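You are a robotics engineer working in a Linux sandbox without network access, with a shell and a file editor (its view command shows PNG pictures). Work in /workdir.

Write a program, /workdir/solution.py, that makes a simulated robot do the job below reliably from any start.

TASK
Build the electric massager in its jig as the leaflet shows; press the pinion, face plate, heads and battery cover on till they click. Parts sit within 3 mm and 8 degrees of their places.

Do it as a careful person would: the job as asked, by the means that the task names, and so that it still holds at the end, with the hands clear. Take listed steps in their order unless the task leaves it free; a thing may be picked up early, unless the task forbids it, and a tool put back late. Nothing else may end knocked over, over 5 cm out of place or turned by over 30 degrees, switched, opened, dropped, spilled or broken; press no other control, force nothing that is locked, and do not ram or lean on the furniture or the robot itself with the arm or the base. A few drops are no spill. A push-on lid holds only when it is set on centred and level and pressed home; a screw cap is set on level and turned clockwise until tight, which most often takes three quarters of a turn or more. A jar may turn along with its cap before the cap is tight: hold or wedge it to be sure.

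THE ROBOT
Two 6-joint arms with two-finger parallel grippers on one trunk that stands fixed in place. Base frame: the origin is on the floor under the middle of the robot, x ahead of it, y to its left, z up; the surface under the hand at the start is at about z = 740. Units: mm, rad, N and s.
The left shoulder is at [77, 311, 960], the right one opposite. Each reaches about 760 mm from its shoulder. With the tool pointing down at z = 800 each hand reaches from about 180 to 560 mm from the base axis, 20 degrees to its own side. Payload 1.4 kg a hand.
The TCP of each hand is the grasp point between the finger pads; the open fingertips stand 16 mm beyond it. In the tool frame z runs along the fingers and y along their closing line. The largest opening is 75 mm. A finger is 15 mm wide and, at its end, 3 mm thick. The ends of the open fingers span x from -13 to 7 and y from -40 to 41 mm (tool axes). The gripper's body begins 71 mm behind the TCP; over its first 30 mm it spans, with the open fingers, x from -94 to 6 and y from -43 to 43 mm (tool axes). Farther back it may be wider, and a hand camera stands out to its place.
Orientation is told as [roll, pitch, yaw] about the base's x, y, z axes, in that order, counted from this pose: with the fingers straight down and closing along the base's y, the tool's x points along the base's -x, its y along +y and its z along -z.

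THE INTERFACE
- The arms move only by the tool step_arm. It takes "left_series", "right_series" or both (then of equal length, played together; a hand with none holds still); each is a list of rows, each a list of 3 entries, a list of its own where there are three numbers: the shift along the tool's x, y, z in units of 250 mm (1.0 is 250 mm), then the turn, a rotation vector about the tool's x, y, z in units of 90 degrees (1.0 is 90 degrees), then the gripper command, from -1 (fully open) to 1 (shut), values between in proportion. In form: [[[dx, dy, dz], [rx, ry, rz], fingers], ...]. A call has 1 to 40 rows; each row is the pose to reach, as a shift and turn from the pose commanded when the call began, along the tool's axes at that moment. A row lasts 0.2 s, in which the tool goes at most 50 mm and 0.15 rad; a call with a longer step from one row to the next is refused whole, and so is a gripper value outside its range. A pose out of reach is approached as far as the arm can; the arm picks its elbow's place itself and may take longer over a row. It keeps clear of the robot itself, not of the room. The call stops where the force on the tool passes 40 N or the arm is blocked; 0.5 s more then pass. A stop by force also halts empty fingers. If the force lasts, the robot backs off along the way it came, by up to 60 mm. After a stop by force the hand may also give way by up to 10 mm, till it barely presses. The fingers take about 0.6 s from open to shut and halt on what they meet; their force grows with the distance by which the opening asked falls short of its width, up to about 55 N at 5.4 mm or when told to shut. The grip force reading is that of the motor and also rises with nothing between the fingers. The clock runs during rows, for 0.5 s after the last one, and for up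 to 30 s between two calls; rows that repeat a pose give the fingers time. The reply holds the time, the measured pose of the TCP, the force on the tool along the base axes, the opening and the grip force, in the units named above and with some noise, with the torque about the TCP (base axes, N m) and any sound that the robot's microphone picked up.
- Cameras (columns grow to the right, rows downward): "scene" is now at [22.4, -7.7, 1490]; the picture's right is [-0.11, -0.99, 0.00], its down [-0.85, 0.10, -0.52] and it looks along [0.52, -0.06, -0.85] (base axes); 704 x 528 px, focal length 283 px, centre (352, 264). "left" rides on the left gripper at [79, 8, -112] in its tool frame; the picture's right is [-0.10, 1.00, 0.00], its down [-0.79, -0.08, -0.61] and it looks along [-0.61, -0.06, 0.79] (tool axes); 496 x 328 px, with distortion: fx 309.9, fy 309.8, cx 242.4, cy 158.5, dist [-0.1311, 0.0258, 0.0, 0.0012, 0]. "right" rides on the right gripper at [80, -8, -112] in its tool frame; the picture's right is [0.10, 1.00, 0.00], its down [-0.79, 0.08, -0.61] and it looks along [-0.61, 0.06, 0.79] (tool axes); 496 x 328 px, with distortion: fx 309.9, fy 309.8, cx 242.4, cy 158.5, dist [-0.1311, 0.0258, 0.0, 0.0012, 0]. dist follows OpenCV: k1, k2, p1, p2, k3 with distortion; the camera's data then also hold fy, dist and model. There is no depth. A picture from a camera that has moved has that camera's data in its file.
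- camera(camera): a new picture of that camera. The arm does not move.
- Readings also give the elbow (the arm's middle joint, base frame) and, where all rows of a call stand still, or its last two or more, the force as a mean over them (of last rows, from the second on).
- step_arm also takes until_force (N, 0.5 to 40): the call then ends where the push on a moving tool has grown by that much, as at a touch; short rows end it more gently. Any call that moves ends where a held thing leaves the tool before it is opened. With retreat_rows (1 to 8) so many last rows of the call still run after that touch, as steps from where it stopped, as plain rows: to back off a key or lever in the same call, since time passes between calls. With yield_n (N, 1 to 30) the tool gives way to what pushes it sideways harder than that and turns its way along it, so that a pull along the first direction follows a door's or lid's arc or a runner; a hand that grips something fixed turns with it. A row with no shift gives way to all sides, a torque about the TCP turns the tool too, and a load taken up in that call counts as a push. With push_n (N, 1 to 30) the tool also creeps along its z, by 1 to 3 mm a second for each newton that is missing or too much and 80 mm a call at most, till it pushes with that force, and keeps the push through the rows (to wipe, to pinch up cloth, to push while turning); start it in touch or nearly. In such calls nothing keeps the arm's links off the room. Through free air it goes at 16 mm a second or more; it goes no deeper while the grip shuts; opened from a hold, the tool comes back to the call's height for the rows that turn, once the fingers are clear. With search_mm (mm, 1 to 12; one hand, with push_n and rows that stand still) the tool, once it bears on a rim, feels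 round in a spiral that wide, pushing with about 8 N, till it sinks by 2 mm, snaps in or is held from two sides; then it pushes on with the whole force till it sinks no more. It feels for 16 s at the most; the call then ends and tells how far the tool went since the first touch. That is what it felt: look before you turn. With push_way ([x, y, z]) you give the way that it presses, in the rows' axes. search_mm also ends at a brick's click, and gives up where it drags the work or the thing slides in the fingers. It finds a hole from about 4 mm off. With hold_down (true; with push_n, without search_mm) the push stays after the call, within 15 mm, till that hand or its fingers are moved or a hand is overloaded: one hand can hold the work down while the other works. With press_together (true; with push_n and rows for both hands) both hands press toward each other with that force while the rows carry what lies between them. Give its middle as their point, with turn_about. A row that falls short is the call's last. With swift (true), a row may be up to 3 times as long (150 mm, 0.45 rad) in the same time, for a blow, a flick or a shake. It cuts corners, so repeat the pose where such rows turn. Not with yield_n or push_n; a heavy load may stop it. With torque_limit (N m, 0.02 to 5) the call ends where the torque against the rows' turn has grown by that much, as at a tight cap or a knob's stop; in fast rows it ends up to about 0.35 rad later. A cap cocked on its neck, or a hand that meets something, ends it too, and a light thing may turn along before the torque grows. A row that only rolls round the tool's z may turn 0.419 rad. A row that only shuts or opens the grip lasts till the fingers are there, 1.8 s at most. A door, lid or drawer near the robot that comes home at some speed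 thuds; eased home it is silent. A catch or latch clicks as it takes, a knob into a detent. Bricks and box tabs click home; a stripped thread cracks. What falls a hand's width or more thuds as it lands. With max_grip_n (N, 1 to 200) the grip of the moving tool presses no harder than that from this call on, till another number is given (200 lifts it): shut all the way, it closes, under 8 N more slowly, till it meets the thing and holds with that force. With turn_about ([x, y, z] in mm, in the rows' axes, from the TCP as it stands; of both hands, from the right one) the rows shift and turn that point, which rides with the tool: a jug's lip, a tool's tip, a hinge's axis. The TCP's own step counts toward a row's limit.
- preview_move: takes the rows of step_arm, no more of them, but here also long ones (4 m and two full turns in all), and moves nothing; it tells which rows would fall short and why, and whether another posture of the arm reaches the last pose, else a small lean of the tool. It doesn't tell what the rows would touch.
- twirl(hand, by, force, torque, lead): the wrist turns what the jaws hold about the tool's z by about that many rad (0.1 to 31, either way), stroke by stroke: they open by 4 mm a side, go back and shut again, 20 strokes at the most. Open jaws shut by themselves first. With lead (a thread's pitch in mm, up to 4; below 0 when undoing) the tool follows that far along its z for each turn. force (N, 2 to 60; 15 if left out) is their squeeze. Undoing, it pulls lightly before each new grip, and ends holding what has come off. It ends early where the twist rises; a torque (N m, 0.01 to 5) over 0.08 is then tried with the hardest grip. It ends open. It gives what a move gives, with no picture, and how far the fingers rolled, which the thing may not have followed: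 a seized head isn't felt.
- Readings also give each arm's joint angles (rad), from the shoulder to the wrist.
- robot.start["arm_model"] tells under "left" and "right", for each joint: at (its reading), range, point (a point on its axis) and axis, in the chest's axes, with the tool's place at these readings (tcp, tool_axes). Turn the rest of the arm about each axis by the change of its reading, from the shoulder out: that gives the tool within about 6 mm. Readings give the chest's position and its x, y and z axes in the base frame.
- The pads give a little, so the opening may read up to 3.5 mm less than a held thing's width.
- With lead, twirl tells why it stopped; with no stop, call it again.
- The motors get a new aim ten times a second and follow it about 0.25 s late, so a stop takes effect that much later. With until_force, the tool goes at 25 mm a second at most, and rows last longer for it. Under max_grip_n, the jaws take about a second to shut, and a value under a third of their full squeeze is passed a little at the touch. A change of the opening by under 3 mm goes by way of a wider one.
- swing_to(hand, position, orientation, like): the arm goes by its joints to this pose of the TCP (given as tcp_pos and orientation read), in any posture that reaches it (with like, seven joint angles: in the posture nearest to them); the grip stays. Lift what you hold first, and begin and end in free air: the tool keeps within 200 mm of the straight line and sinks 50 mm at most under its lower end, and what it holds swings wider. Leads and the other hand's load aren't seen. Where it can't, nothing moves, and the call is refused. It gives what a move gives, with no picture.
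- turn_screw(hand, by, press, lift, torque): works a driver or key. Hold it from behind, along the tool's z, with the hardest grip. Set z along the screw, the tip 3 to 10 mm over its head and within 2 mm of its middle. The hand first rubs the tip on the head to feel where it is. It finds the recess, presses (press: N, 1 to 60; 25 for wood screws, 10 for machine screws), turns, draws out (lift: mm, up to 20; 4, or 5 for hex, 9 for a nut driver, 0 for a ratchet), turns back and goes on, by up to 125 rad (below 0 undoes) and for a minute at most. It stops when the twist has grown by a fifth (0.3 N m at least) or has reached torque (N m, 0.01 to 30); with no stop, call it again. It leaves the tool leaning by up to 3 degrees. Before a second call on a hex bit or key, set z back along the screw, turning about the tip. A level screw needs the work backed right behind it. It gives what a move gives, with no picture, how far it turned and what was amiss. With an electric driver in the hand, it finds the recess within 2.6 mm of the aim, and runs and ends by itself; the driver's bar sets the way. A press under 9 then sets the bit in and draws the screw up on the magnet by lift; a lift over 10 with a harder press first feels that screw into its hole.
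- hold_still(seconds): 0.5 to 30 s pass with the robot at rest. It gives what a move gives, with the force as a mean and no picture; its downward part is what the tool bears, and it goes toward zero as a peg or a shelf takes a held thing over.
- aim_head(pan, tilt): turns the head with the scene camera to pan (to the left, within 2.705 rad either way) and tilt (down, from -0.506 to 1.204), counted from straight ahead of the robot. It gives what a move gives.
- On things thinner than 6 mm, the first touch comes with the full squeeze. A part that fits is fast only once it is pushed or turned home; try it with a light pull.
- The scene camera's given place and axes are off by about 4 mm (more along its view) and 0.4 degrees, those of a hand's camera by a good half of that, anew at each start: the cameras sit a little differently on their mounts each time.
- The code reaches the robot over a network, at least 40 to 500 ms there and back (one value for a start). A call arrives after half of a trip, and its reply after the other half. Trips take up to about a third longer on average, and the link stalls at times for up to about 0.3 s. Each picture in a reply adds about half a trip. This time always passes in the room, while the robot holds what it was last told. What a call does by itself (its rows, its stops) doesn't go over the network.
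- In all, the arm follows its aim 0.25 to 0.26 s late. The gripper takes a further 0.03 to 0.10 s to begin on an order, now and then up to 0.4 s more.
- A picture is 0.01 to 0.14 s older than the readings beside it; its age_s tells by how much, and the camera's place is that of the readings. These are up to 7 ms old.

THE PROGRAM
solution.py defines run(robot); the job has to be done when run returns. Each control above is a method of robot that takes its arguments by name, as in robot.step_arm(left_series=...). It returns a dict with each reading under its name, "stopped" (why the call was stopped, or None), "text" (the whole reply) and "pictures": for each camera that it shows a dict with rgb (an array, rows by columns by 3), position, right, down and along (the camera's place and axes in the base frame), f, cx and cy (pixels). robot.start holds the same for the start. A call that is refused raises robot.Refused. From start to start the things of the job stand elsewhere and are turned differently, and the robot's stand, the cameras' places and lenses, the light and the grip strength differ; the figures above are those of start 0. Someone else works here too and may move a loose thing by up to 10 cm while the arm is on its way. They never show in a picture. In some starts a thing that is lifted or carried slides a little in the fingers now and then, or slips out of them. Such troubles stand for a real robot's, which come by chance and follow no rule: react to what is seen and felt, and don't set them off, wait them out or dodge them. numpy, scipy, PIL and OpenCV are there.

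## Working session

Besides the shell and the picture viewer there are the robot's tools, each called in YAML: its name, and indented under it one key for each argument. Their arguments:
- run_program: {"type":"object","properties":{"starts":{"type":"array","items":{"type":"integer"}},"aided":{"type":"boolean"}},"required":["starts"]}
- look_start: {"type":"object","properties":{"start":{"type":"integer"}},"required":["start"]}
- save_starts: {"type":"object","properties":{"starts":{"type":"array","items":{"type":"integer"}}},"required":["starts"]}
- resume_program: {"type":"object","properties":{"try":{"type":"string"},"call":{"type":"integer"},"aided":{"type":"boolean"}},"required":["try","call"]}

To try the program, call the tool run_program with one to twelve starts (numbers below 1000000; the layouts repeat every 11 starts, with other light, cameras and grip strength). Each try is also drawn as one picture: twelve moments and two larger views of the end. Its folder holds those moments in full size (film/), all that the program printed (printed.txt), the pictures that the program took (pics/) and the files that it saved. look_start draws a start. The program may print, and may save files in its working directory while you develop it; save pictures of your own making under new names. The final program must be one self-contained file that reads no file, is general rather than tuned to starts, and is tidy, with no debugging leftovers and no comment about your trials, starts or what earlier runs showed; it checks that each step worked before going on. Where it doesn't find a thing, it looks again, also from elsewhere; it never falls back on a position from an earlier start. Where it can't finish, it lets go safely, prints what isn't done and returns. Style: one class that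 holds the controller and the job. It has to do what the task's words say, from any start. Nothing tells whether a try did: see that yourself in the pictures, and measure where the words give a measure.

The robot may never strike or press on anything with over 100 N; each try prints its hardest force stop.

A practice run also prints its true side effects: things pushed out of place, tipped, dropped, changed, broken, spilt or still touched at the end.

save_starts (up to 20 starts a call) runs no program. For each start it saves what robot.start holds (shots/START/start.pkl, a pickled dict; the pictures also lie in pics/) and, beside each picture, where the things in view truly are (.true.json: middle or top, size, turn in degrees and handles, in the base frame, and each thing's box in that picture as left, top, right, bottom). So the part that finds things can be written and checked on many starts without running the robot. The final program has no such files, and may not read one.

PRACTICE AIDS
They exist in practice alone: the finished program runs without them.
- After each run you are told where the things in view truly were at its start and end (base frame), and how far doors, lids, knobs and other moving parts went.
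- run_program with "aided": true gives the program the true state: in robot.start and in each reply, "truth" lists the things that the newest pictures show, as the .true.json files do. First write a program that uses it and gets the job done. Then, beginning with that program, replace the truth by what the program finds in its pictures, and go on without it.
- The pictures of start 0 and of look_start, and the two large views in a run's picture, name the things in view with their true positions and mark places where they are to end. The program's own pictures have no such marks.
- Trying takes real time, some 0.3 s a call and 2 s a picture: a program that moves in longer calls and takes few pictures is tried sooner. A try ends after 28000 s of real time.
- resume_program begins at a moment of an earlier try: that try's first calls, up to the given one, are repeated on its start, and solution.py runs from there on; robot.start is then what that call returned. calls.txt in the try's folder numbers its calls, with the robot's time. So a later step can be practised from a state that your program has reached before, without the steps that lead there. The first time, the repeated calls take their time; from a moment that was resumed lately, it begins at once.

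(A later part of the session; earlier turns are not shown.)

```bash
cd /workdir && cat src/c_arm.py src/d_finding.py
```

```text
# ---------------------------------------------------------------- the arms
# An arm's six angles: heading, upper arm's slope from upright, elbow's bend, wrist's bend,
# wrist's side swing, and the roll about the tool's z.

ARM_AXES = (Z, Y, Y, Y, X, Z)
TOOL_AT_REST = np.diag([-1.0, 1.0, -1.0])
STIFFNESS = np.array([80, 80, 80, 12, 12, 12]) * 1000.0


def tool_reading(reply, side):
    return pose(reply[side + "_tcp_pos"], Rotation.from_euler("xyz", reply[side + "_orientation"]).as_matrix() @ TOOL_AT_REST)


def make_arm(start, side):
    """An arm's dimensions and limits, from the robot's own model of it."""
    model, used = start["arm_model"][side], [0, 1, 3, 4, 5, 6]
    chest = pose(start["chest position"], np.array(start["chest axes"]).T)
    points, axes = np.array(model["point"])[used] + chest[:3, 3], np.array(model["axis"])[used]
    tool = pose(model["tcp"] + chest[:3, 3], Rotation.from_matrix(np.array(model["tool_axes"]).T).as_matrix())
    wrist = points[5] + axes[5] * ((points[4] - points[5]) @ axes[5])
    lengths = np.linalg.norm([points[2] - points[1], points[3] - points[2], wrist - points[3]], axis=1)
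    arm = Record(side=side, base=np.r_[points[0, :2], points[1, 2]], lengths=lengths,
                 shoulder=np.linalg.norm(points[1, :2] - points[0, :2]), wrist=carry(inverse(tool), wrist))
    angles = angles_for(arm, tool)
    sense = np.sign([axis @ joint[:3, :3] @ own for axis, joint, own in zip(axes, arm_chain(arm, angles), ARM_AXES)])
    travel = np.array(model["range"])[used] - np.array(model["at"])[used, None]
    arm.limits = np.sort(angles[:, None] + sense[:, None] * travel, axis=1)
    arm.limits[2, 0] = max(arm.limits[2, 0], 0.02)
    return arm


def arm_chain(arm, angles):
    """The frames of the six joints, and last that of the tool."""
    frame, frames = np.eye(4), []
    for offset, axis, angle in zip([arm.base, X * arm.shoulder, *np.outer(arm.lengths, Z), 0 * Z], ARM_AXES, angles):
        frame = frame @ pose(offset, turn(axis * angle))
        frames.append(frame)
    return frames + [frame @ pose(-arm.wrist)]


def angles_for(arm, tools):
    """The angles for one tool frame or many. Out of reach, the elbow's bend is below zero."""
    axes = tools[..., :3, :3]
    wrist = tools[..., :3, 3] + axes @ arm.wrist - arm.base
    heading = np.arctan2(wrist[..., 1], wrist[..., 0])
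    cos, sin = np.cos(heading)[..., None], np.sin(heading)[..., None]
    outward, sideways = cos * axes[..., 0, :] + sin * axes[..., 1, :], cos * axes[..., 1, :] - sin * axes[..., 0, :]
    slope = np.arctan2(outward[..., 2], axes[..., 2, 2]) % (2 * np.pi)
    upper, fore, hand = arm.lengths
    out = np.hypot(wrist[..., 0], wrist[..., 1]) - arm.shoulder - hand * np.sin(slope)
    up = wrist[..., 2] - hand * np.cos(slope)
    stretch = (out ** 2 + up ** 2 - upper ** 2 - fore ** 2) / (2 * upper * fore)
    elbow = np.arccos(np.clip(stretch, -1, 1)) - np.maximum(stretch - 1, 0)
    shoulder = np.arctan2(out, up) - np.arctan2(fore * np.sin(elbow), upper + fore * np.cos(elbow))
    return np.stack([heading, shoulder, elbow, slope - shoulder - elbow, -np.arcsin(np.clip(sideways[..., 2], -1, 1)),
                     np.arctan2(sideways[..., 0], sideways[..., 1])], -1)


# An arm's 21 errors: its joints' zeros, the sag of its three bends, and a step of its base
# and of its tool.


def sag_levers(angles, arm):
    """How far out the wrist is from each of the three bends, in units of 500 mm."""
    reach = arm.lengths * np.sin(np.cumsum(angles[..., 1:4], -1))
    return np.cumsum(reach[..., ::-1], -1)[..., ::-1] / 500


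def true_angles(arm, angles):
    result = angles + arm.errors[:6]
    result[..., 1:4] += arm.errors[6:9] * sag_levers(angles, arm)
    return result


def base_error(arm):
    return nudged(pose(arm.base), arm.errors[9:15]) @ pose(-arm.base)


def true_tool(arm, angles):
    """Where the tool truly is when the motors read these angles."""
    return base_error(arm) @ arm_chain(arm, true_angles(arm, angles))[-1] @ nudged(np.eye(4), arm.errors[15:])


def angles_to_read(arm, tools):
    """What the motors read when the tool is truly at these frames."""
    angles = angles_for(arm, inverse(base_error(arm)) @ tools @ inverse(nudged(np.eye(4), arm.errors[15:])))
    return angles - (true_angles(arm, angles - arm.errors[:6]) - (angles - arm.errors[:6]))


def turn_rates(point, origin, axes):
    """The steps of a frame at the point for turns about the axes (rows) through the origin."""
    return np.vstack([np.cross(axes, point - origin).T, np.transpose(axes)])


def joint_rates(chain, point):
    return np.hstack([turn_rates(point, joint[:3, 3], [joint[:3, :3] @ axis]) for joint, axis in zip(chain, ARM_AXES)])


def error_rates(arm, angles, point):
    """The steps of a frame at the point, which rides with the tool, for each of the arm's errors."""
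    chain = [base_error(arm) @ frame for frame in arm_chain(arm, true_angles(arm, angles))]
    joints, tool = joint_rates(chain, point), chain[-1]
    return np.hstack([joints, joints[:, 1:4] * sag_levers(angles, arm), np.eye(6, 3), turn_rates(point, arm.base + arm.errors[9:12], np.eye(3)),
                      np.eye(6, 3) @ tool[:3, :3], turn_rates(point, tool[:3, 3], tool[:3, :3].T)])


def error_trust(arm):
    """The information matrix of an arm's errors before it has seen anything. The readings are
    off by degrees but only by millimetres, so the base's step must offset the joints' zeros."""
    spread = np.r_[np.radians([0.8, 1.0, 1.2, 3.5, 2.0, 3.0, 0.7, 0.7, 0.7]), 6, 6, 6,
                   np.radians([0.25] * 3), 1, 1, 1, np.radians([0.3] * 3)]
    chain = arm_chain(arm, angles_for(arm, pose(arm.base + [330, 0, -100], leaning(0, 0))))
    mix = np.eye(21)
    mix[9:12, :6] = joint_rates(chain, chain[-1][:3, 3])[:3]
    return mix.T @ np.diag(spread ** -2.0) @ mix


def strain(arm, angles, point):
    """How far past these angles the motors must aim for each newton that a point of the tool bears down."""
    chain = arm_chain(arm, angles)
    return -joint_rates(chain, carry(chain[-1], point))[2] / STIFFNESS


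def ease_of(arm, tools):
    """How well these tool frames suit the arm: up to 1, and below 0 if its joints are at their
    ends or its camera comes near the robot's body."""
    angles = angles_to_read(arm, tools)
    both = np.stack([angles, true_angles(arm, angles)])
    room = np.minimum(both - arm.limits[:, 0], arm.limits[:, 1] - both).min(0)
    room[..., 2] = both[..., 2].min(0) - 0.12
    camera = (tools @ arm.mount)[..., :3, 3]
    from_body = np.minimum(np.linalg.norm((camera - arm.base)[..., :2], axis=-1) - 115,
                           np.maximum(camera[..., 0] - 200, camera[..., 2] - 945))
    return np.minimum(((room - 0.1) / [0.2, 0.2, 0.55, 0.25, 0.6, 0.2]).min(-1), from_body / 25).clip(max=1)


def smoothed(course, rows=5):
    """The course after its first row, averaged over about one swing of the arm so as not to start one."""
    padded = np.vstack([course[:1].repeat(rows - 2, 0), course, course[-1:].repeat(rows - 1, 0)])
    return np.lib.stride_tricks.sliding_window_view(padded, rows, axis=0).mean(-1)


# ---------------------------------------------------------------- finding things on the table

CELL = 1.5


def likeness(colours, looks):
    """How well the colours suit the mark, from 0 to 1."""
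    logs = np.log(colours + 8)
    result = np.clip((colours.max(-1) - looks.bright) / 20 + 0.5, 0, 1)
    for channel, (low, high) in ((0, looks.red), (2, looks.blue)):
        tint = logs[..., channel] - logs[..., 1]
        result = result * np.clip(np.minimum(tint - low, high - tint) / 0.08 + 0.5, 0, 1)
    return result


def table_grid(low, high, cell):
    return np.stack(np.meshgrid(np.arange(low[0], high[0], cell), np.arange(low[1], high[1], cell), [TABLE]), -1)[:, :, 0]


def rim_score(colours, radius):
    """How much of a circle of this radius (cells) round each cell is an edge."""
    slopes = [cv2.Scharr(colours, -1, *order) / 32 for order in ((1, 0), (0, 1))]
    score = np.zeros(colours.shape[:2], np.float32)
    for angle in np.arange(10) * np.pi / 10:
        cos, sin = float(np.cos(angle)), float(np.sin(angle))
        across, along = (cv2.transform(cv2.multiply(slope, slope), np.full((1, 3), 1 / 3))
                         for slope in (cos * slopes[0] + sin * slopes[1], cos * slopes[1] - sin * slopes[0]))
        edge = np.sqrt(across / (across + 4 * along + 60))
        for way in (-radius, radius):
            score += cv2.warpAffine(edge, np.array([[1, 0, way * cos], [0, 1, way * sin]]), edge.shape[::-1]) / 20
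    return score


def marked_spots(view, looks, grid):
    """The points of a grid on the table at which the view shows the mark, the clearest first."""
    cell = grid[0, 1, 0] - grid[0, 0, 0]
    pixels = project(view, grid + Z * looks.height)
    colours = colours_at(view.smooth, pixels)
    steps = np.arange(-(looks.radii[1] // cell), looks.radii[1] // cell + 1) * cell
    out = np.hypot(steps, steps[:, None])
    kernel = np.float32((out >= looks.radii[0]) & (out <= looks.radii[1]))
    shown = in_picture(view, pixels, 2)
    score = cv2.filter2D(np.float32(likeness(colours, looks) * shown), -1, kernel / kernel.sum())
    good = shown & (score > looks.share)
    if looks.rim and good.any():
        score = np.minimum(score, 0.75) / 0.75 * rim_score(colours, looks.rim / cell)
        good &= score > 0.45
    score = cv2.GaussianBlur(score, (0, 0), 0.7 if looks.rim else 0.2 * looks.radii[1] / cell + 0.3)
    good &= score >= cv2.dilate(score, np.ones((2 * int(max(8, 0.7 * looks.radii[1]) / cell) + 1,) * 2))
    return grid[good][np.argsort(-score[good])]


def odd_spots(view, part, grid):
    """The points of a grid on the table at which the view shows something of the part's size, the clearest first."""
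    points = grid + Z * min(part.radius, part.height) / 2
    colours = 60 * np.log(colours_at(view.smooth, project(view, points)) + 25)
    free = cv2.erode(np.float32(unblocked(view, points.reshape(-1, 3)).reshape(points.shape[:2])), np.ones((5, 5)))
    dx, dy = (cv2.Scharr(colours, -1, *order) / 32 for order in ((1, 0), (0, 1)))
    products = np.stack([(dx * dx).mean(-1), (dy * dy).mean(-1), (dx * dy).mean(-1)], -1)
    products *= (free / (products[..., 0] + products[..., 1] + 12))[..., None]
    size = 0.7 * max(part.radius, part.height / 2) / (grid[0, 1, 0] - grid[0, 0, 0])
    xx, yy, xy = np.moveaxis(cv2.GaussianBlur(products, (0, 0), size), -1, 0)
    score = (xx + yy) / 2 - np.hypot((xx - yy) / 2, xy)
    good = (score > 0.025) & (score >= cv2.dilate(score, np.ones((2 * int(size) + 1,) * 2)))
    return grid[good][np.argsort(-score[good])]


def colours_on(view, part, frame, points):
    """The colours of those of a part's points that the view shows."""
    points = points[~hidden(points, carry(inverse(frame), view.frame[:3, 3]), part.shape.solids, -1.0)]
    points = carry(frame, points)
    return colours_at(view.smooth, project(view, points))[unblocked(view, points)]


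def badge_seen(view, part, frame):
    """1 if a part at this frame shows its badge, -1 if it should and doesn't, else 0."""
    to_eye = unit(view.frame[:3, 3] - frame[:3, 3])
    colours = [colours_on(view, part, frame, samples[:, :3]) + 8 for samples in part.mark.badge or ()]
    if not colours or min(map(len, colours)) < 4 or to_eye @ frame[:3, 2] < 0.2:
        return 0
    badge, round_it = (np.median(np.log(rgb[:, :2].mean(1) / rgb[:, 2])) for rgb in colours)
    return 1 if badge > round_it + 0.08 else -1


def shows_mark(view, part, frame):
    """Whether a standing part at this frame has its colours."""
    looks = part.mark
    points = carry(frame, np.vstack([ring(radius, looks.height)[:, :3] for radius in np.linspace(*looks.radii, 5)[1:]]))
    colours = colours_at(view.smooth, project(view, points))[unblocked(view, points)]
    badge = badge_seen(view, part, frame)
    return badge > 0 if badge else len(colours) < 8 or likeness(colours, looks).mean() > 0.6 * looks.share


def onto_table(view, frame, height):
    """The frame stood on the table, so that the view shows its point of this height at the same place."""
    eye, point = view.frame[:3, 3], carry(frame, Z * height)
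    place = eye + (point - eye) * (TABLE + height - eye[2]) / (point[2] - eye[2])
    return upright(place - Z * height, yaw_of(frame))


def fallen_at(view, part, spot):
    """The best fit of a part that lies near the spot in any of the ways in which it may have fallen."""
    frames = [resting(part, spot, heading, tilt, spin) for tilt in part.fallen.tilts for spin in part.fallen.spins
              for heading in np.arange(0, 2 * np.pi if tilt < 3 else part.shape.period / len(part.fallen.spins), 0.22)]
    reach = (4 + 0.4 * part.height) * view.focal[0] / np.linalg.norm(spot - view.frame[:3, 3])
    return locate(part.shape, view, frames, min(reach, 16), trust_of(8, 8, 2, 3, 3, 8), count=12,
                  bonus=lambda frame: 0.12 * badge_seen(view, part, frame))


def jig_in_scene(view):
    """The jig's frame as a picture of the head's camera shows it, or None."""
    best = Record(match=0.3, frame=None)
    for spot in marked_spots(view, CUP_MARK, table_grid((200, -700), (850, 700), 3.0))[:3]:
        found = locate(JIG, view, spun(pose(spot), YAWS), 9, trust_of(8, 8, 4, 0.5, 0.5, 5))
        best = max(best, found, key=lambda found: found.match)
    return None if best.frame is None else onto_table(view, best.frame, 35)


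def leaflet_in_scene(view, jig):
    """The standing leaflet as a list of one frame with solids; empty if the picture shows none."""
    grid = table_grid(jig[:2, 3] - [0, 600], jig[:2, 3] + 600, 3.0)
    paper = mark(0, None, (-0.1, 0.25), (-0.35, 0.15), 0.7 * np.percentile(view.smooth.max(-1), 99))
    white = likeness(colours_at(view.smooth, project(view, grid)), paper) > 0.5
    white = cv2.morphologyEx(np.uint8(white), cv2.MORPH_CLOSE, np.ones((5, 5)))
    _, labels, stats, _ = cv2.connectedComponentsWithStats(white)
    for label in 1 + np.flatnonzero(stats[1:, cv2.CC_STAT_AREA] > 5000):
        card = labels == label
        front = grid[card.any(1), :][np.arange(card.any(1).sum()), card.argmax(1)[card.any(1)]]
        lines = [(start, turn(Z * yaw) @ X) for start in front[::8] for yaw in np.radians(np.arange(-30, 31, 1.5))]
        start, back = max(lines, key=lambda line: (np.abs((front - line[0]) @ line[1]) < 5).sum())
        frame = upright(start, np.arctan2(back[1], back[0]))
        local = carry(inverse(frame), front)
        ends = np.percentile(local[np.abs(local[:, 0]) < 7, 1], [0, 100])
        if 250 < ends[1] - ends[0] < 550 and 100 < (start - jig[:3, 3]) @ back < 450:
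            corners = [(x, y, z) for x, z in ((-4, 0), (60, 290), (180, 290), (180, 0)) for y in ends + [-8, 8]]
            return [(frame, [hull(np.array(corners))])]
    return []
```

```bash
cd /workdir && sed -n 1,480p src/e_job.py
```

```text
# ---------------------------------------------------------------- the job

TRAVEL_HEIGHT = 120.0
HOVER_HEIGHT = 48.0
FULL_GAP = 75.0
PAD_GIVE = 1.2
PICK_PLAY = 12.0
RELEASE_PLAYS = (8.0, 6.0, 4.5, 3.3, 2.3)
LEANS = np.radians([10, 15, 20, 25, 30, 35, 40, 44, 47, 50])
YAWS = np.radians(np.arange(0, 360, 10))
FRICTION = np.array([5, 12, 9, 10, 9, 7]) / 1000
BACKSTEP = np.array([7, 4, 7, 8, 14, 14]) / 1000
RUN_UP = 16.0
GOOD_MERIT = 2.0
FINE = (1.5, 1.2, 0.9, 0.7, 0.7)
# Where a part that doesn't go in is tried next: along the camera's view and across it.
PROBES = [(0, 0)] * 3 + [(-2, 0), (2, 0), (0, 1.1), (0, -1.1), (0, 0), (-3.5, 0), (3.5, 0),
                         (-2, 1.1), (2, -1.1), (-2, -1.1), (2, 1.1)]


class Setback(Exception):
    """A step has gone wrong, and has to begin again."""


class MassagerBuilder:
    """Finds the jig and the parts, and builds the massager with both arms."""

    def __init__(self, robot):
        self.robot = robot
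        self.reply = robot.start
        self.arms = [self.wake(side) for side in ("left", "right")]
        self.jig = self.jig_from_scene = self.last_seen = None
        self.leaflet = []
        self.things = []
        self.on_table = []
        self.sightings = []
        self.known_room = {}
        self.tried = []
        self.latched = 0

    def wake(self, side):
        arm = make_arm(self.reply, side)
        tool = tool_reading(self.reply, side)
        arm.errors = np.zeros(21)
        arm.angles = angles_for(arm, tool)
        arm.aim = arm.angles.copy()
        arm.lead = {1: FRICTION.copy(), -1: -FRICTION}
        arm.gap = arm.asked_gap = FULL_GAP
        arm.given_mount = arm.mount = inverse(tool) @ make_view(self.reply["pictures"][side]).frame
        arm.held, arm.parked = None, False
        return arm

    def other(self, arm):
        return self.arms[arm is self.arms[0]]

    def nearest_arm(self, frame):
        return min(self.arms, key=lambda arm: np.linalg.norm(arm.base - frame[:3, 3]))

    def loose(self, part):
        return [thing for thing in self.things if thing.part is part and not thing.seated]

    def seated(self, *parts):
        return [thing for thing in self.things if thing.seated and any(thing.part is part for part in parts)]

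    def trace(self, *words, **more):
        pass

    # ------------------------------------------------------------ moving

    def tool(self, arm):
        return true_tool(arm, arm.angles)

    def note_sounds(self, reply):
        """Counts the snap fits that were heard to take or to let go."""
        heard = str(reply.get("heard"))
        self.latched += heard.count("snap") - heard.count("pop")
        self.trace("HEARD", heard, when="heard" in reply)

    def note_reply(self, reply):
        self.reply = reply
        self.note_sounds(reply)
        for arm in self.arms:
            arm.angles = angles_for(arm, tool_reading(reply, arm.side))
            arm.gap = reply[arm.side + "_finger_gap"]

    def send(self, arm, aims):
        """Gives the motors these aims, a row each. Tells whether they got through all of them."""
        aims = np.clip(aims, arm.limits[:, 0] + 0.01, arm.limits[:, 1] - 0.01)
        back = inverse(arm_chain(arm, arm.aim)[-1])
        steps = [back @ arm_chain(arm, aim)[-1] for aim in aims]
        fingers = float(np.clip(1 - 2 * arm.asked_gap / FULL_GAP, -1, 1))
        rows = [[(step[:3, 3] / 250).tolist(), (rotvec(step) / (np.pi / 2)).tolist(), fingers] for step in steps]
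        try:
            self.note_reply(self.robot.step_arm(**{arm.side + "_series": rows}))
        except self.robot.Refused as refusal:
            raise Setback(f"a move was refused: {refusal}") from refusal
        complete = not self.reply["stopped"] and "out of reach" not in self.reply["text"]
        arm.aim, arm.parked = aims[-1] if complete else arm.angles.copy(), False
        self.trace("INCOMPLETE", self.reply["stopped"], arm.gap, text=True, when=not complete)
        if arm.held and arm.gap < arm.held.width - 5:
            raise Setback(f"the {arm.held.part.name} slipped out")
        return complete

    def play(self, arm, course, force=0.0):
        """Takes the arm through the angles, a row each, aiming past them by what friction holds
        back, and by what it takes for the fingertips to bear down with the force."""
        lead, last = arm.aim - arm.angles, arm.angles.copy()
        run, aims = np.zeros(6), []
        for number, angles in enumerate(course):
            step = np.where(np.abs(angles - last) > 0.0007, angles - last, 0)
            run, last = np.where(step * run < 0, step, run + step), last + step
            wanted = np.where(run > 0, arm.lead[1], np.where(run < 0, arm.lead[-1], lead))
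            lead = lead + np.clip(wanted - lead, -0.02, 0.02)
            aims.append(angles + lead + (force and min(force, 2 * number) * strain(arm, angles, FINGER_TIP)))
        return self.send(arm, aims), run

    def play_free(self, arm, course, gain=0.3):
        """Plays a course through free air, and learns from its end how much friction holds back."""
        complete, run = self.play(arm, course)
        lag = arm.aim - arm.angles
        if complete and np.abs(lag).max() < 0.04:
            for way in (1, -1):
                arm.lead[way] += gain * (way * run > 0.005) * (lag - arm.lead[way])
        if self.reply["stopped"]:
            raise Setback(f"the {arm.side} arm was stopped on its way")
        return complete

    def follow(self, arm, tools, pace=30.0):
        """Eases the tool through the frames, at up to pace mm a row."""
        route = np.vstack([arm.angles, angles_to_read(arm, np.array(tools))]).clip(*arm.limits.T)
        fine = np.vstack([route[:1]] + [np.linspace(a, b, 6)[1:] for a, b in zip(route, route[1:])])
        frames = [arm_chain(arm, angles)[-1] for angles in fine]
        steps = np.array([difference(b, a) for a, b in zip(frames, frames[1:])])
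        way = np.r_[0, np.cumsum(np.maximum(np.linalg.norm(steps[:, :3], axis=1), 330 * np.linalg.norm(steps[:, 3:], axis=1)))]
        speeds = np.ones(int(way[-1] / pace) + 3)
        speeds[[0, -2, -1]] = 0.5, 0.7, 0.35
        marks = np.r_[0, np.cumsum(speeds) / speeds.sum() * way[-1]]
        course = smoothed(np.array([np.interp(marks, way, column) for column in fine.T]).T)
        for first in range(0, len(course), 40):
            rows = course[first:first + 40]
            if not self.play_free(arm, rows) and np.abs(rows[-1] - arm.angles).max() > 0.1:
                raise Setback(f"the {arm.side} arm fell short")

    def climb(self, arm, tool):
        """Frames from this one up to the height for travel, drawn in or out no more than the arm needs."""
        lowest = carry(tool, FINGER_APEX)[2] if arm.held is None else (tool @ arm.held.in_tool)[2, 3]
        rise = max(0.0, TABLE + TRAVEL_HEIGHT - lowest)
        inward = unit((arm.base - tool[:3, 3]) * [1, 1, 0])
        aside = np.array([pose(inward * way) @ tool for way in sorted(range(-80, 81, 4), key=abs)])
        levels = [raised(aside, height) for height in np.linspace(0, rise, int(rise / 15) + 2)[1:]]
        return [level[np.argmax(ease_of(arm, level).clip(max=-0.05))] for level in levels]

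    def off_leaflet(self, tool):
        return min([60.0] + [clearance(carry(inverse(frame), tool[:3, 3]), solids) for frame, solids in self.leaflet])

    def travel(self, arm, goal):
        """Goes up, over and down to the goal."""
        up, down = self.climb(arm, self.tool(arm)), self.climb(arm, goal)
        margin = min(self.off_leaflet(up[-1]), self.off_leaflet(down[-1]))
        across = []
        for angles in np.linspace(*angles_to_read(arm, np.array([up[-1], down[-1]])), 8)[1:-1]:
            tool = true_tool(arm, angles)
            across.append(self.climb(arm, pose(-X * max(0.0, margin - self.off_leaflet(tool))) @ tool)[-1])
        self.follow(arm, up + across + down[::-1] + [goal])

    def descent(self, arm, goal, beyond=0.0):
        """A course that backs off and comes down through the goal. Every joint then slides the
        same way each time, so that friction leaves the tool at the same place."""
        heights = np.r_[RUN_UP, RUN_UP - 2, np.arange(RUN_UP - 5, -beyond + 1, -2.5), -beyond + 0.6, -beyond]
        course = angles_to_read(arm, np.array([raised(goal, height) for height in heights]))
        sense = np.where(course[-1] < course[0], -1, 1)
        course = sense * np.minimum.accumulate(sense * course[::-1])[::-1]
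        course -= sense * BACKSTEP * np.clip(2 * heights[:, None] / RUN_UP - 1, 0, 1)
        here = self.tool(arm)
        rise = max(0.0, goal[2, 3] + RUN_UP - here[2, 3])
        lifted = angles_to_read(arm, raised(here, 0.8 * rise))
        count = int(np.abs(course[0] - lifted).max() / 0.03) + 2
        back_off = np.vstack([np.linspace(arm.angles, lifted, 2 + int(rise / 8)), np.linspace(lifted, course[0], count)[1:]])
        return np.vstack([smoothed(back_off, 3), course[1:]])

    def descend(self, arm, goal):
        if not self.play_free(arm, self.descent(arm, goal), 0.6):
            raise Setback(f"the {arm.side} arm fell short")

    def shift_aim(self, arm, aim):
        count = int(np.abs(aim - arm.aim).max() / 0.015) + 1
        self.send(arm, [*np.linspace(arm.aim, aim, count + 1)[1:], aim])

    def sink(self, arm, depth):
        """Lowers the aim. Where the hand can't follow, the soft arm slides it outward under a light push."""
        self.shift_aim(arm, angles_for(arm, raised(arm_chain(arm, arm.aim)[-1], -depth)))

    def slack_aim(self, arm):
        return arm.angles + (arm.lead[1] + arm.lead[-1]) / 2

    def press(self, arm, force):
        """Bears straight down with about this force, without pushing sideways."""
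        tool = self.tool(arm)
        here, lower = angles_to_read(arm, np.array([tool, raised(tool, -1)]))
        friction = np.clip((lower - here) / 0.0008, -1, 1) * (arm.lead[1] - arm.lead[-1]) / 2
        point = FINGER_TIP if arm.held is None else arm.held.in_tool[:3, 3]
        self.shift_aim(arm, self.slack_aim(arm) + friction + force * strain(arm, arm.angles, point))

    def relax(self, arm):
        aim = self.slack_aim(arm)
        self.send(arm, np.linspace(arm.aim, aim, int(np.abs(aim - arm.aim).max() / 0.04) + 2)[1:])

    def set_gap(self, arm, gap):
        arm.asked_gap = gap
        self.send(arm, [arm.aim] * 2)

    def lift(self, arm):
        self.follow(arm, self.climb(arm, self.tool(arm))[:3], 12.0)

    def let_go(self, arm, gap):
        """Opens the fingers without springing aside, and lifts them clear."""
        self.relax(arm)
        arm.held = None
        self.set_gap(arm, gap)
        self.lift(arm)

    def park(self, arm):
        if not arm.parked:
            outward = np.sign(arm.base[1])
            self.travel(arm, pose(arm.base + [215, 150 * outward, -50], leaning(0.3 * outward, 0.2)))
            arm.parked = True

    def go(self, arm, goal, gap):
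        """Gets the other arm out of the way, and travels to the goal while the fingers take the gap."""
        self.park(self.other(arm))
        arm.asked_gap = gap
        self.travel(arm, goal)

    # ------------------------------------------------------------ seeing

    def bodies(self, but=None, bulk=False):
        """The frames and solids of all that stands on the table."""
        standing = [(thing.frame, thing.part.bulk if bulk else thing.part.shape.solids)
                    for thing in self.things if thing is not but and all(thing is not arm.held for arm in self.arms)]
        return standing + ([] if but is JIG else [(self.jig, JIG.solids)]) + self.leaflet

    def look(self, arm):
        """A picture of the arm's camera once the arm is at rest, placed by what is known of its errors."""
        for _ in range(4):
            reply = self.robot.camera(camera=arm.side)
            self.note_sounds(reply)
            view, before = make_view(reply["pictures"][arm.side]), self.tool(arm)
            arm.angles = view.angles = angles_for(arm, view.frame @ inverse(arm.given_mount))
            self.trace("SWINGING", difference(self.tool(arm), before), when=np.linalg.norm((self.tool(arm) - before)[:3, 3]) >= 1.5)
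            if np.linalg.norm((self.tool(arm) - before)[:3, 3]) < 1.5:
                break
        view.arm, view.gap = arm, arm.gap
        self.place_view(view, self.tool(arm))
        return view

    def place_view(self, view, tool):
        arm, other = view.arm, self.other(view.arm)
        view.tool, view.frame = tool, tool @ arm.mount
        view.blockers = [(tool, hand_solids(view.gap + 2 * (arm.held is not None)), 1.2),
                         (self.tool(other), hand_solids(other.gap), 2.5)]

    def with_things(self, view, but=None):
        """The view with all that may hide the thing sought."""
        bodies = [(frame, solids, 0.3) for frame, solids in self.bodies(but)]
        bodies += [(self.tool(arm) @ arm.held.in_tool, arm.held.part.shape.solids, 2.0)
                   for arm in self.arms if arm.held is not None and arm.held is not but]
        return Record(**{**vars(view), "blockers": view.blockers + bodies})

    def sight_jig(self, view, reach=14, slack=1.0):
        """Fits the jig in a view. Gives the fit, or None if the jig isn't there."""
        plates = self.seated(PLATE)
        whole, housing = (with_plate(form) if plates else form for form in (JIG, HOUSING))
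        seen = self.with_things(view, JIG)
        seen.blockers = [blocker for blocker in seen.blockers if all(blocker[0] is not plate.frame for plate in plates)]
        trust = trust_of(*[4 * slack] * 3, *[0.7 * slack] * 3)
        found = locate(whole, seen, self.jig, reach, trust, slack=slack)
        if found.match < 0.35 or found.count < 100:
            return None
        if slack == 1:
            base = fit(shape(BASE.edges, whole.solids), [seen], found.frame, found.frame, trust, FINE)
            spread = np.linalg.inv(base.information + trust) + np.linalg.inv(trust_of(0.8, 0.8, 0.2, 0.1, 0.1, 0.7))
            found = fit(housing, [seen], found.frame, base.frame, np.linalg.inv(spread), FINE)
        return found

    def look_at_housing(self, arm):
        """A picture of the arm's camera, placed by the housing that it shows."""
        view = self.look(arm)
        housing = self.sight_jig(view) or self.sight_jig(view, 35, 3.0)
        if not housing:
            raise Setback("the housing isn't seen")
        self.place_view(view, self.jig @ inverse(housing.frame) @ view.tool)
        return view

    def recognise(self, view, part, frame, reach, yaws=None, but=None):
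        """Fits a part within reach mm of the frame. Gives the fit, and in it whether the colours are right."""
        seen = self.with_things(view, but)
        pixels = min(30.0, reach * view.focal[0] / np.linalg.norm(frame[:3, 3] - view.frame[:3, 3]))
        found = locate(part.shape, seen, frame, pixels, trust_of(8, 8, 2, 0.5, 0.5, 6),
                       tooth_turns(part.shape) if yaws is None else yaws)
        found.marked = shows_mark(seen, part, found.frame)
        return found

    def sight(self, thing, view, reach, least_share=0.3):
        """Brings a loose thing's frame up to date, unless it is hidden. If it is gone, it is forgotten.
        Tells whether it may still be there."""
        if shown_share(self.with_things(view, thing), thing.part.shape, thing.frame) < least_share:
            return True
        found = self.recognise(view, thing.part, thing.frame, reach, but=thing)
        self.trace("sight", thing.part.name, found.match, found.marked, found.count, difference(found.frame, thing.frame), views=[self.with_things(view, thing)], found=found, form=thing.part.shape, when=least_share < 0.5 or found.match < 0.33)
        if found.match < (0.33 if found.marked or reach < 8 else 0.48):
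            self.forget(thing)
            return False
        thing.frame = found.frame
        return True

    def keep_in_sight(self, thing, view, reach):
        if not self.sight(thing, view, reach):
            self.take_stock(view, thing.frame[:3, 3], 150)
            raise Setback(f"the {thing.part.name} isn't where it was")

    def forget(self, thing):
        self.things = [other for other in self.things if other is not thing]
        self.last_seen = thing.frame[:3, 3]

    def take_stock(self, view, near, reach, but=None):
        """Brings the loose things within reach mm of a place up to date with what a view shows."""
        eye = view.frame[:3, 3]
        for thing in [thing for part in PLAINEST_FIRST for thing in self.loose(part)]:
            place = thing.frame[:3, 3]
            if thing is not but and np.linalg.norm(place - eye) < 400 and np.linalg.norm((place - near)[:2]) < reach:
                thing.frame = upright([*place[:2], TABLE if place[2] < TABLE + 8 else place[2]], yaw_of(thing.frame))
                self.sight(thing, view, 12, 0.8)
        grid = table_grid(np.maximum(near[:2] - reach, [170, -900]), np.minimum(near[:2] + reach, 900), CELL)
        for part in PLAINEST_FIRST:
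            if len(self.seated(part)) < len(part.seats):
                spots = marked_spots(view, part.mark, grid)
                spots = spots[np.linalg.norm(spots - eye, axis=1) < 480]
                for spot in spots[unblocked(self.with_things(view), spots + Z * (part.mark.height + 1))][:10]:
                    self.examine(view, part, spot)

    def examine(self, view, part, spot):
        """Adds the part to the list of things if the view shows it at a spot where none is known."""
        if self.room(spot + np.array([[0, 0, 5], [0, 0, 30]]), table=False) < 5:
            return
        oblong = part.symmetry == np.pi
        found = self.recognise(view, part, pose(spot), 8 if oblong else 4, np.arange(0, part.symmetry, 0.2) if part.symmetry else (0.0,))
        if found.match < 0.45 or not found.marked or shown_share(self.with_things(view), part.shape, found.frame) < 0.55:
            return
        frame = onto_table(view, found.frame, part.height / 2)
        rivals = [thing for thing in self.loose(part) if thing is not view.arm.held]
        apart = [np.linalg.norm((thing.frame - frame)[:2, 3]) for thing in rivals]
        self.trace("new", part.name, frame[:2, 3], found.match, apart)
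        if rivals and (min(apart) < 18 or len(self.loose(part) + self.seated(part)) >= len(part.seats)):
            unseen = [shown_share(self.with_things(view, thing), part.shape, thing.frame) < 0.8 or gap < 18
                      or np.linalg.norm(thing.frame[:3, 3] - view.frame[:3, 3]) > 400 for thing, gap in zip(rivals, apart)]
            rivals[np.argmin(np.where(unseen, apart, np.inf))].frame = frame
        elif len(self.loose(part) + self.seated(part)) < len(part.seats):
            self.things.append(Record(part=part, frame=frame, seated=False, relays=0, turned=False))
            self.on_table.append(frame[:2, 3])

    def search(self, satisfied, near, spread):
        """Looks over the table, round that place first, till it is satisfied. Tells whether it is."""
        if satisfied():
            return True
        grid = table_grid((220, -800), (800, 801), 25.0).reshape(-1, 3) + 10 * Z
        chance = np.exp(-np.linalg.norm((grid - near)[:, :2], axis=1) / spread)
        chance *= np.min([np.linalg.norm((grid - arm.base)[:, :2], axis=1) for arm in self.arms], 0) < 740
        options = [option for arm in self.arms for option in self.lookouts(arm, grid)]
        for _ in range(24):
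            best = max(options, key=lambda option: chance @ option.shown * (1.0 if option.arm.parked else 1.4))
            options = [option for option in options if option is not best]
            chance *= 1 - best.shown
            try:
                self.go(best.arm, best.tool, FULL_GAP)
            except Setback:
                continue
            view = self.look(best.arm)
            self.take_stock(view, view.frame[:3, 3], 450)
            if satisfied():
                return True
        return False

    def lookouts(self, arm, grid):
        """Tool frames from which to look over the table, with how well each shows the grid's points."""
        tools = np.array([pose([*(arm.base + turn(Z * heading) @ X * out)[:2], TABLE + height], leaning(heading + swing, lean))
                          for heading in np.arange(-1.2, 1.3, 0.2) for out in (230, 310, 390, 470)
                          for height, lean in ((150, 0.0), (190, 0.25)) for swing in (-0.6, 0, 0.6)])
        tools = tools[(ease_of(arm, tools) > 0.4) & (tools[:, 0, 3] < self.jig[0, 3] + 20)
                      & (np.sign(arm.base[1]) * tools[:, 1, 3] > -120)]
        lens = make_view(self.robot.start["pictures"][arm.side])
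        others = [(self.jig, [cylinder(47, 0, 70)], 0.0)] + [(*body, 0.0) for body in self.leaflet]
        fingers = hand_solids(FULL_GAP)
        for tool in tools:
            lens.frame, lens.blockers = tool @ arm.mount, [(tool, fingers, 4.0)] + others
            distance = np.linalg.norm(grid - lens.frame[:3, 3], axis=1)
            shown = distance < 470
            shown[shown] = in_picture(lens, project(lens, grid[shown]), 22) & unblocked(lens, grid[shown])
            yield Record(arm=arm, tool=tool, shown=shown * np.clip((520 - distance) / 170, 0, 0.85))

    # ------------------------------------------------------------ calibrating

    def find_jig(self):
        """Finds the jig and the leaflet with the head's camera. Tells whether the jig was found."""
        for pan in (None, 0.0, 0.6, -0.6):
            if pan is not None:
                self.note_reply(self.robot.aim_head(pan=pan, tilt=1.0))
            view = make_view(self.robot.camera(camera="scene")["pictures"]["scene"])
            self.jig = self.jig_from_scene = jig_in_scene(view)
            if self.jig is not None:
                self.leaflet = leaflet_in_scene(view, self.jig)
                self.last_seen = self.jig[:3, 3]
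                self.on_table.append(self.jig[:2, 3])
                return True
        return False

    def viewpoints(self, arm):
        """Tool frames from which the camera has the jig just below the fingertips."""
        target = carry(self.jig, [0, -20, 40])
        heading = np.arctan2(*(target - arm.base)[1::-1])
        tools = []
        for distance, lean, swing, roll in itertools.product((250, 300, 350, 400), np.radians([5, 15, 25, 35]),
                                                             (-0.7, -0.35, 0, 0.35, 0.7), (-0.3, 0, 0.3)):
            axes = turn(Z * (heading + swing)) @ turn(X * roll) @ leaning(0, lean)
            tools.append(pose(target - axes @ carry(arm.mount, unit(np.array([0, -0.28, 1])) * distance), axes))
        tools = np.array(tools)
        return tools[(ease_of(arm, tools) > 0.7) & (tools[:, 2, 3] > TABLE + 135) & (tools[:, 0, 3] < target[0])]

    def calibrate(self, arm):
        """Looks at the jig from several postures to learn the arm's errors and its camera's mount.
        Tells whether it has seen enough."""
        options = self.viewpoints(arm)
        if len(options) < 3:
            return False
        angles = angles_to_read(arm, options)
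        choice = np.argmin(np.abs(angles[:, 4:]).sum(1) + np.abs(options[:, 2, 3] - TABLE - 185) / 50)
        views, tried = [], []
        while len(views) < 6 and len(tried) < 12:
            tried.append(choice)
            with contextlib.suppress(Setback):
                self.go(arm, options[choice], (FULL_GAP, 25.0, 50.0)[len(views) % 3])
            view = self.look(arm)
            found = self.sight_jig(view, *((50, 8.0) if len(views) < 2 else (25, 3.0)))
            if found:
                views.append(view)
                self.sightings.append(Record(arm=arm, angles=view.angles, information=found.information,
                                             in_camera=inverse(view.frame) @ found.frame))
                self.solve_errors()
            spread = np.linalg.norm((angles[:, None] - angles[tried]) * [2, 1.5, 1, 1, 1.5, 1], axis=-1)
            choice = np.argmax(spread.min(1))
        if len(views) < 3:
            return False
        arm.mount = inverse(fit_fingers(views, arm.mount)) @ arm.mount
        self.solve_errors()
        for view in views:
            self.place_view(view, true_tool(arm, view.angles))
            self.take_stock(view, self.jig[:3, 3], 220)
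        self.trace("calibrated", len(tried), arm.errors[:9] * 57.3, arm.errors[9:12], difference(arm.mount, arm.given_mount), self.jig[:3, 3], np.degrees(yaw_of(self.jig)))
        return True

    def solve_errors(self):
        """Fits both arms' errors and the jig's place to all sightings of the jig."""
        floor = np.linalg.inv(trust_of(0.7, 0.7, 0.7, 0.15, 0.15, 0.15))
        level = np.eye(6)[:, [0, 1, 5]]
        left, right = self.arms
        for _ in range(3):
            trust = block_diag(error_trust(left), error_trust(right), level.T @ trust_of(6, 6, 6, 1, 1, 1) @ level)
            pull = trust @ np.r_[-left.errors, -right.errors, level.T @ difference(self.jig_from_scene, self.jig)]
            for sighting in self.sightings:
                arm = sighting.arm
                seen = true_tool(arm, sighting.angles) @ arm.mount @ sighting.in_camera
                rates = np.zeros((6, 45))
                first = 21 * (arm is right)
                rates[:, first:first + 21], rates[:, 42:] = error_rates(arm, sighting.angles, seen[:3, 3]), -level
                miss = difference(self.jig, seen)
                weight = np.linalg.inv(floor + np.linalg.inv(sighting.information + 1e-6 * np.eye(6)))
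                if len(self.sightings) > 4 and sighting is not self.sightings[-1]:
                    weight = weight / (1 + miss @ weight @ miss / 60)
                trust, pull = trust + rates.T @ weight @ rates, pull + rates.T @ weight @ miss
```

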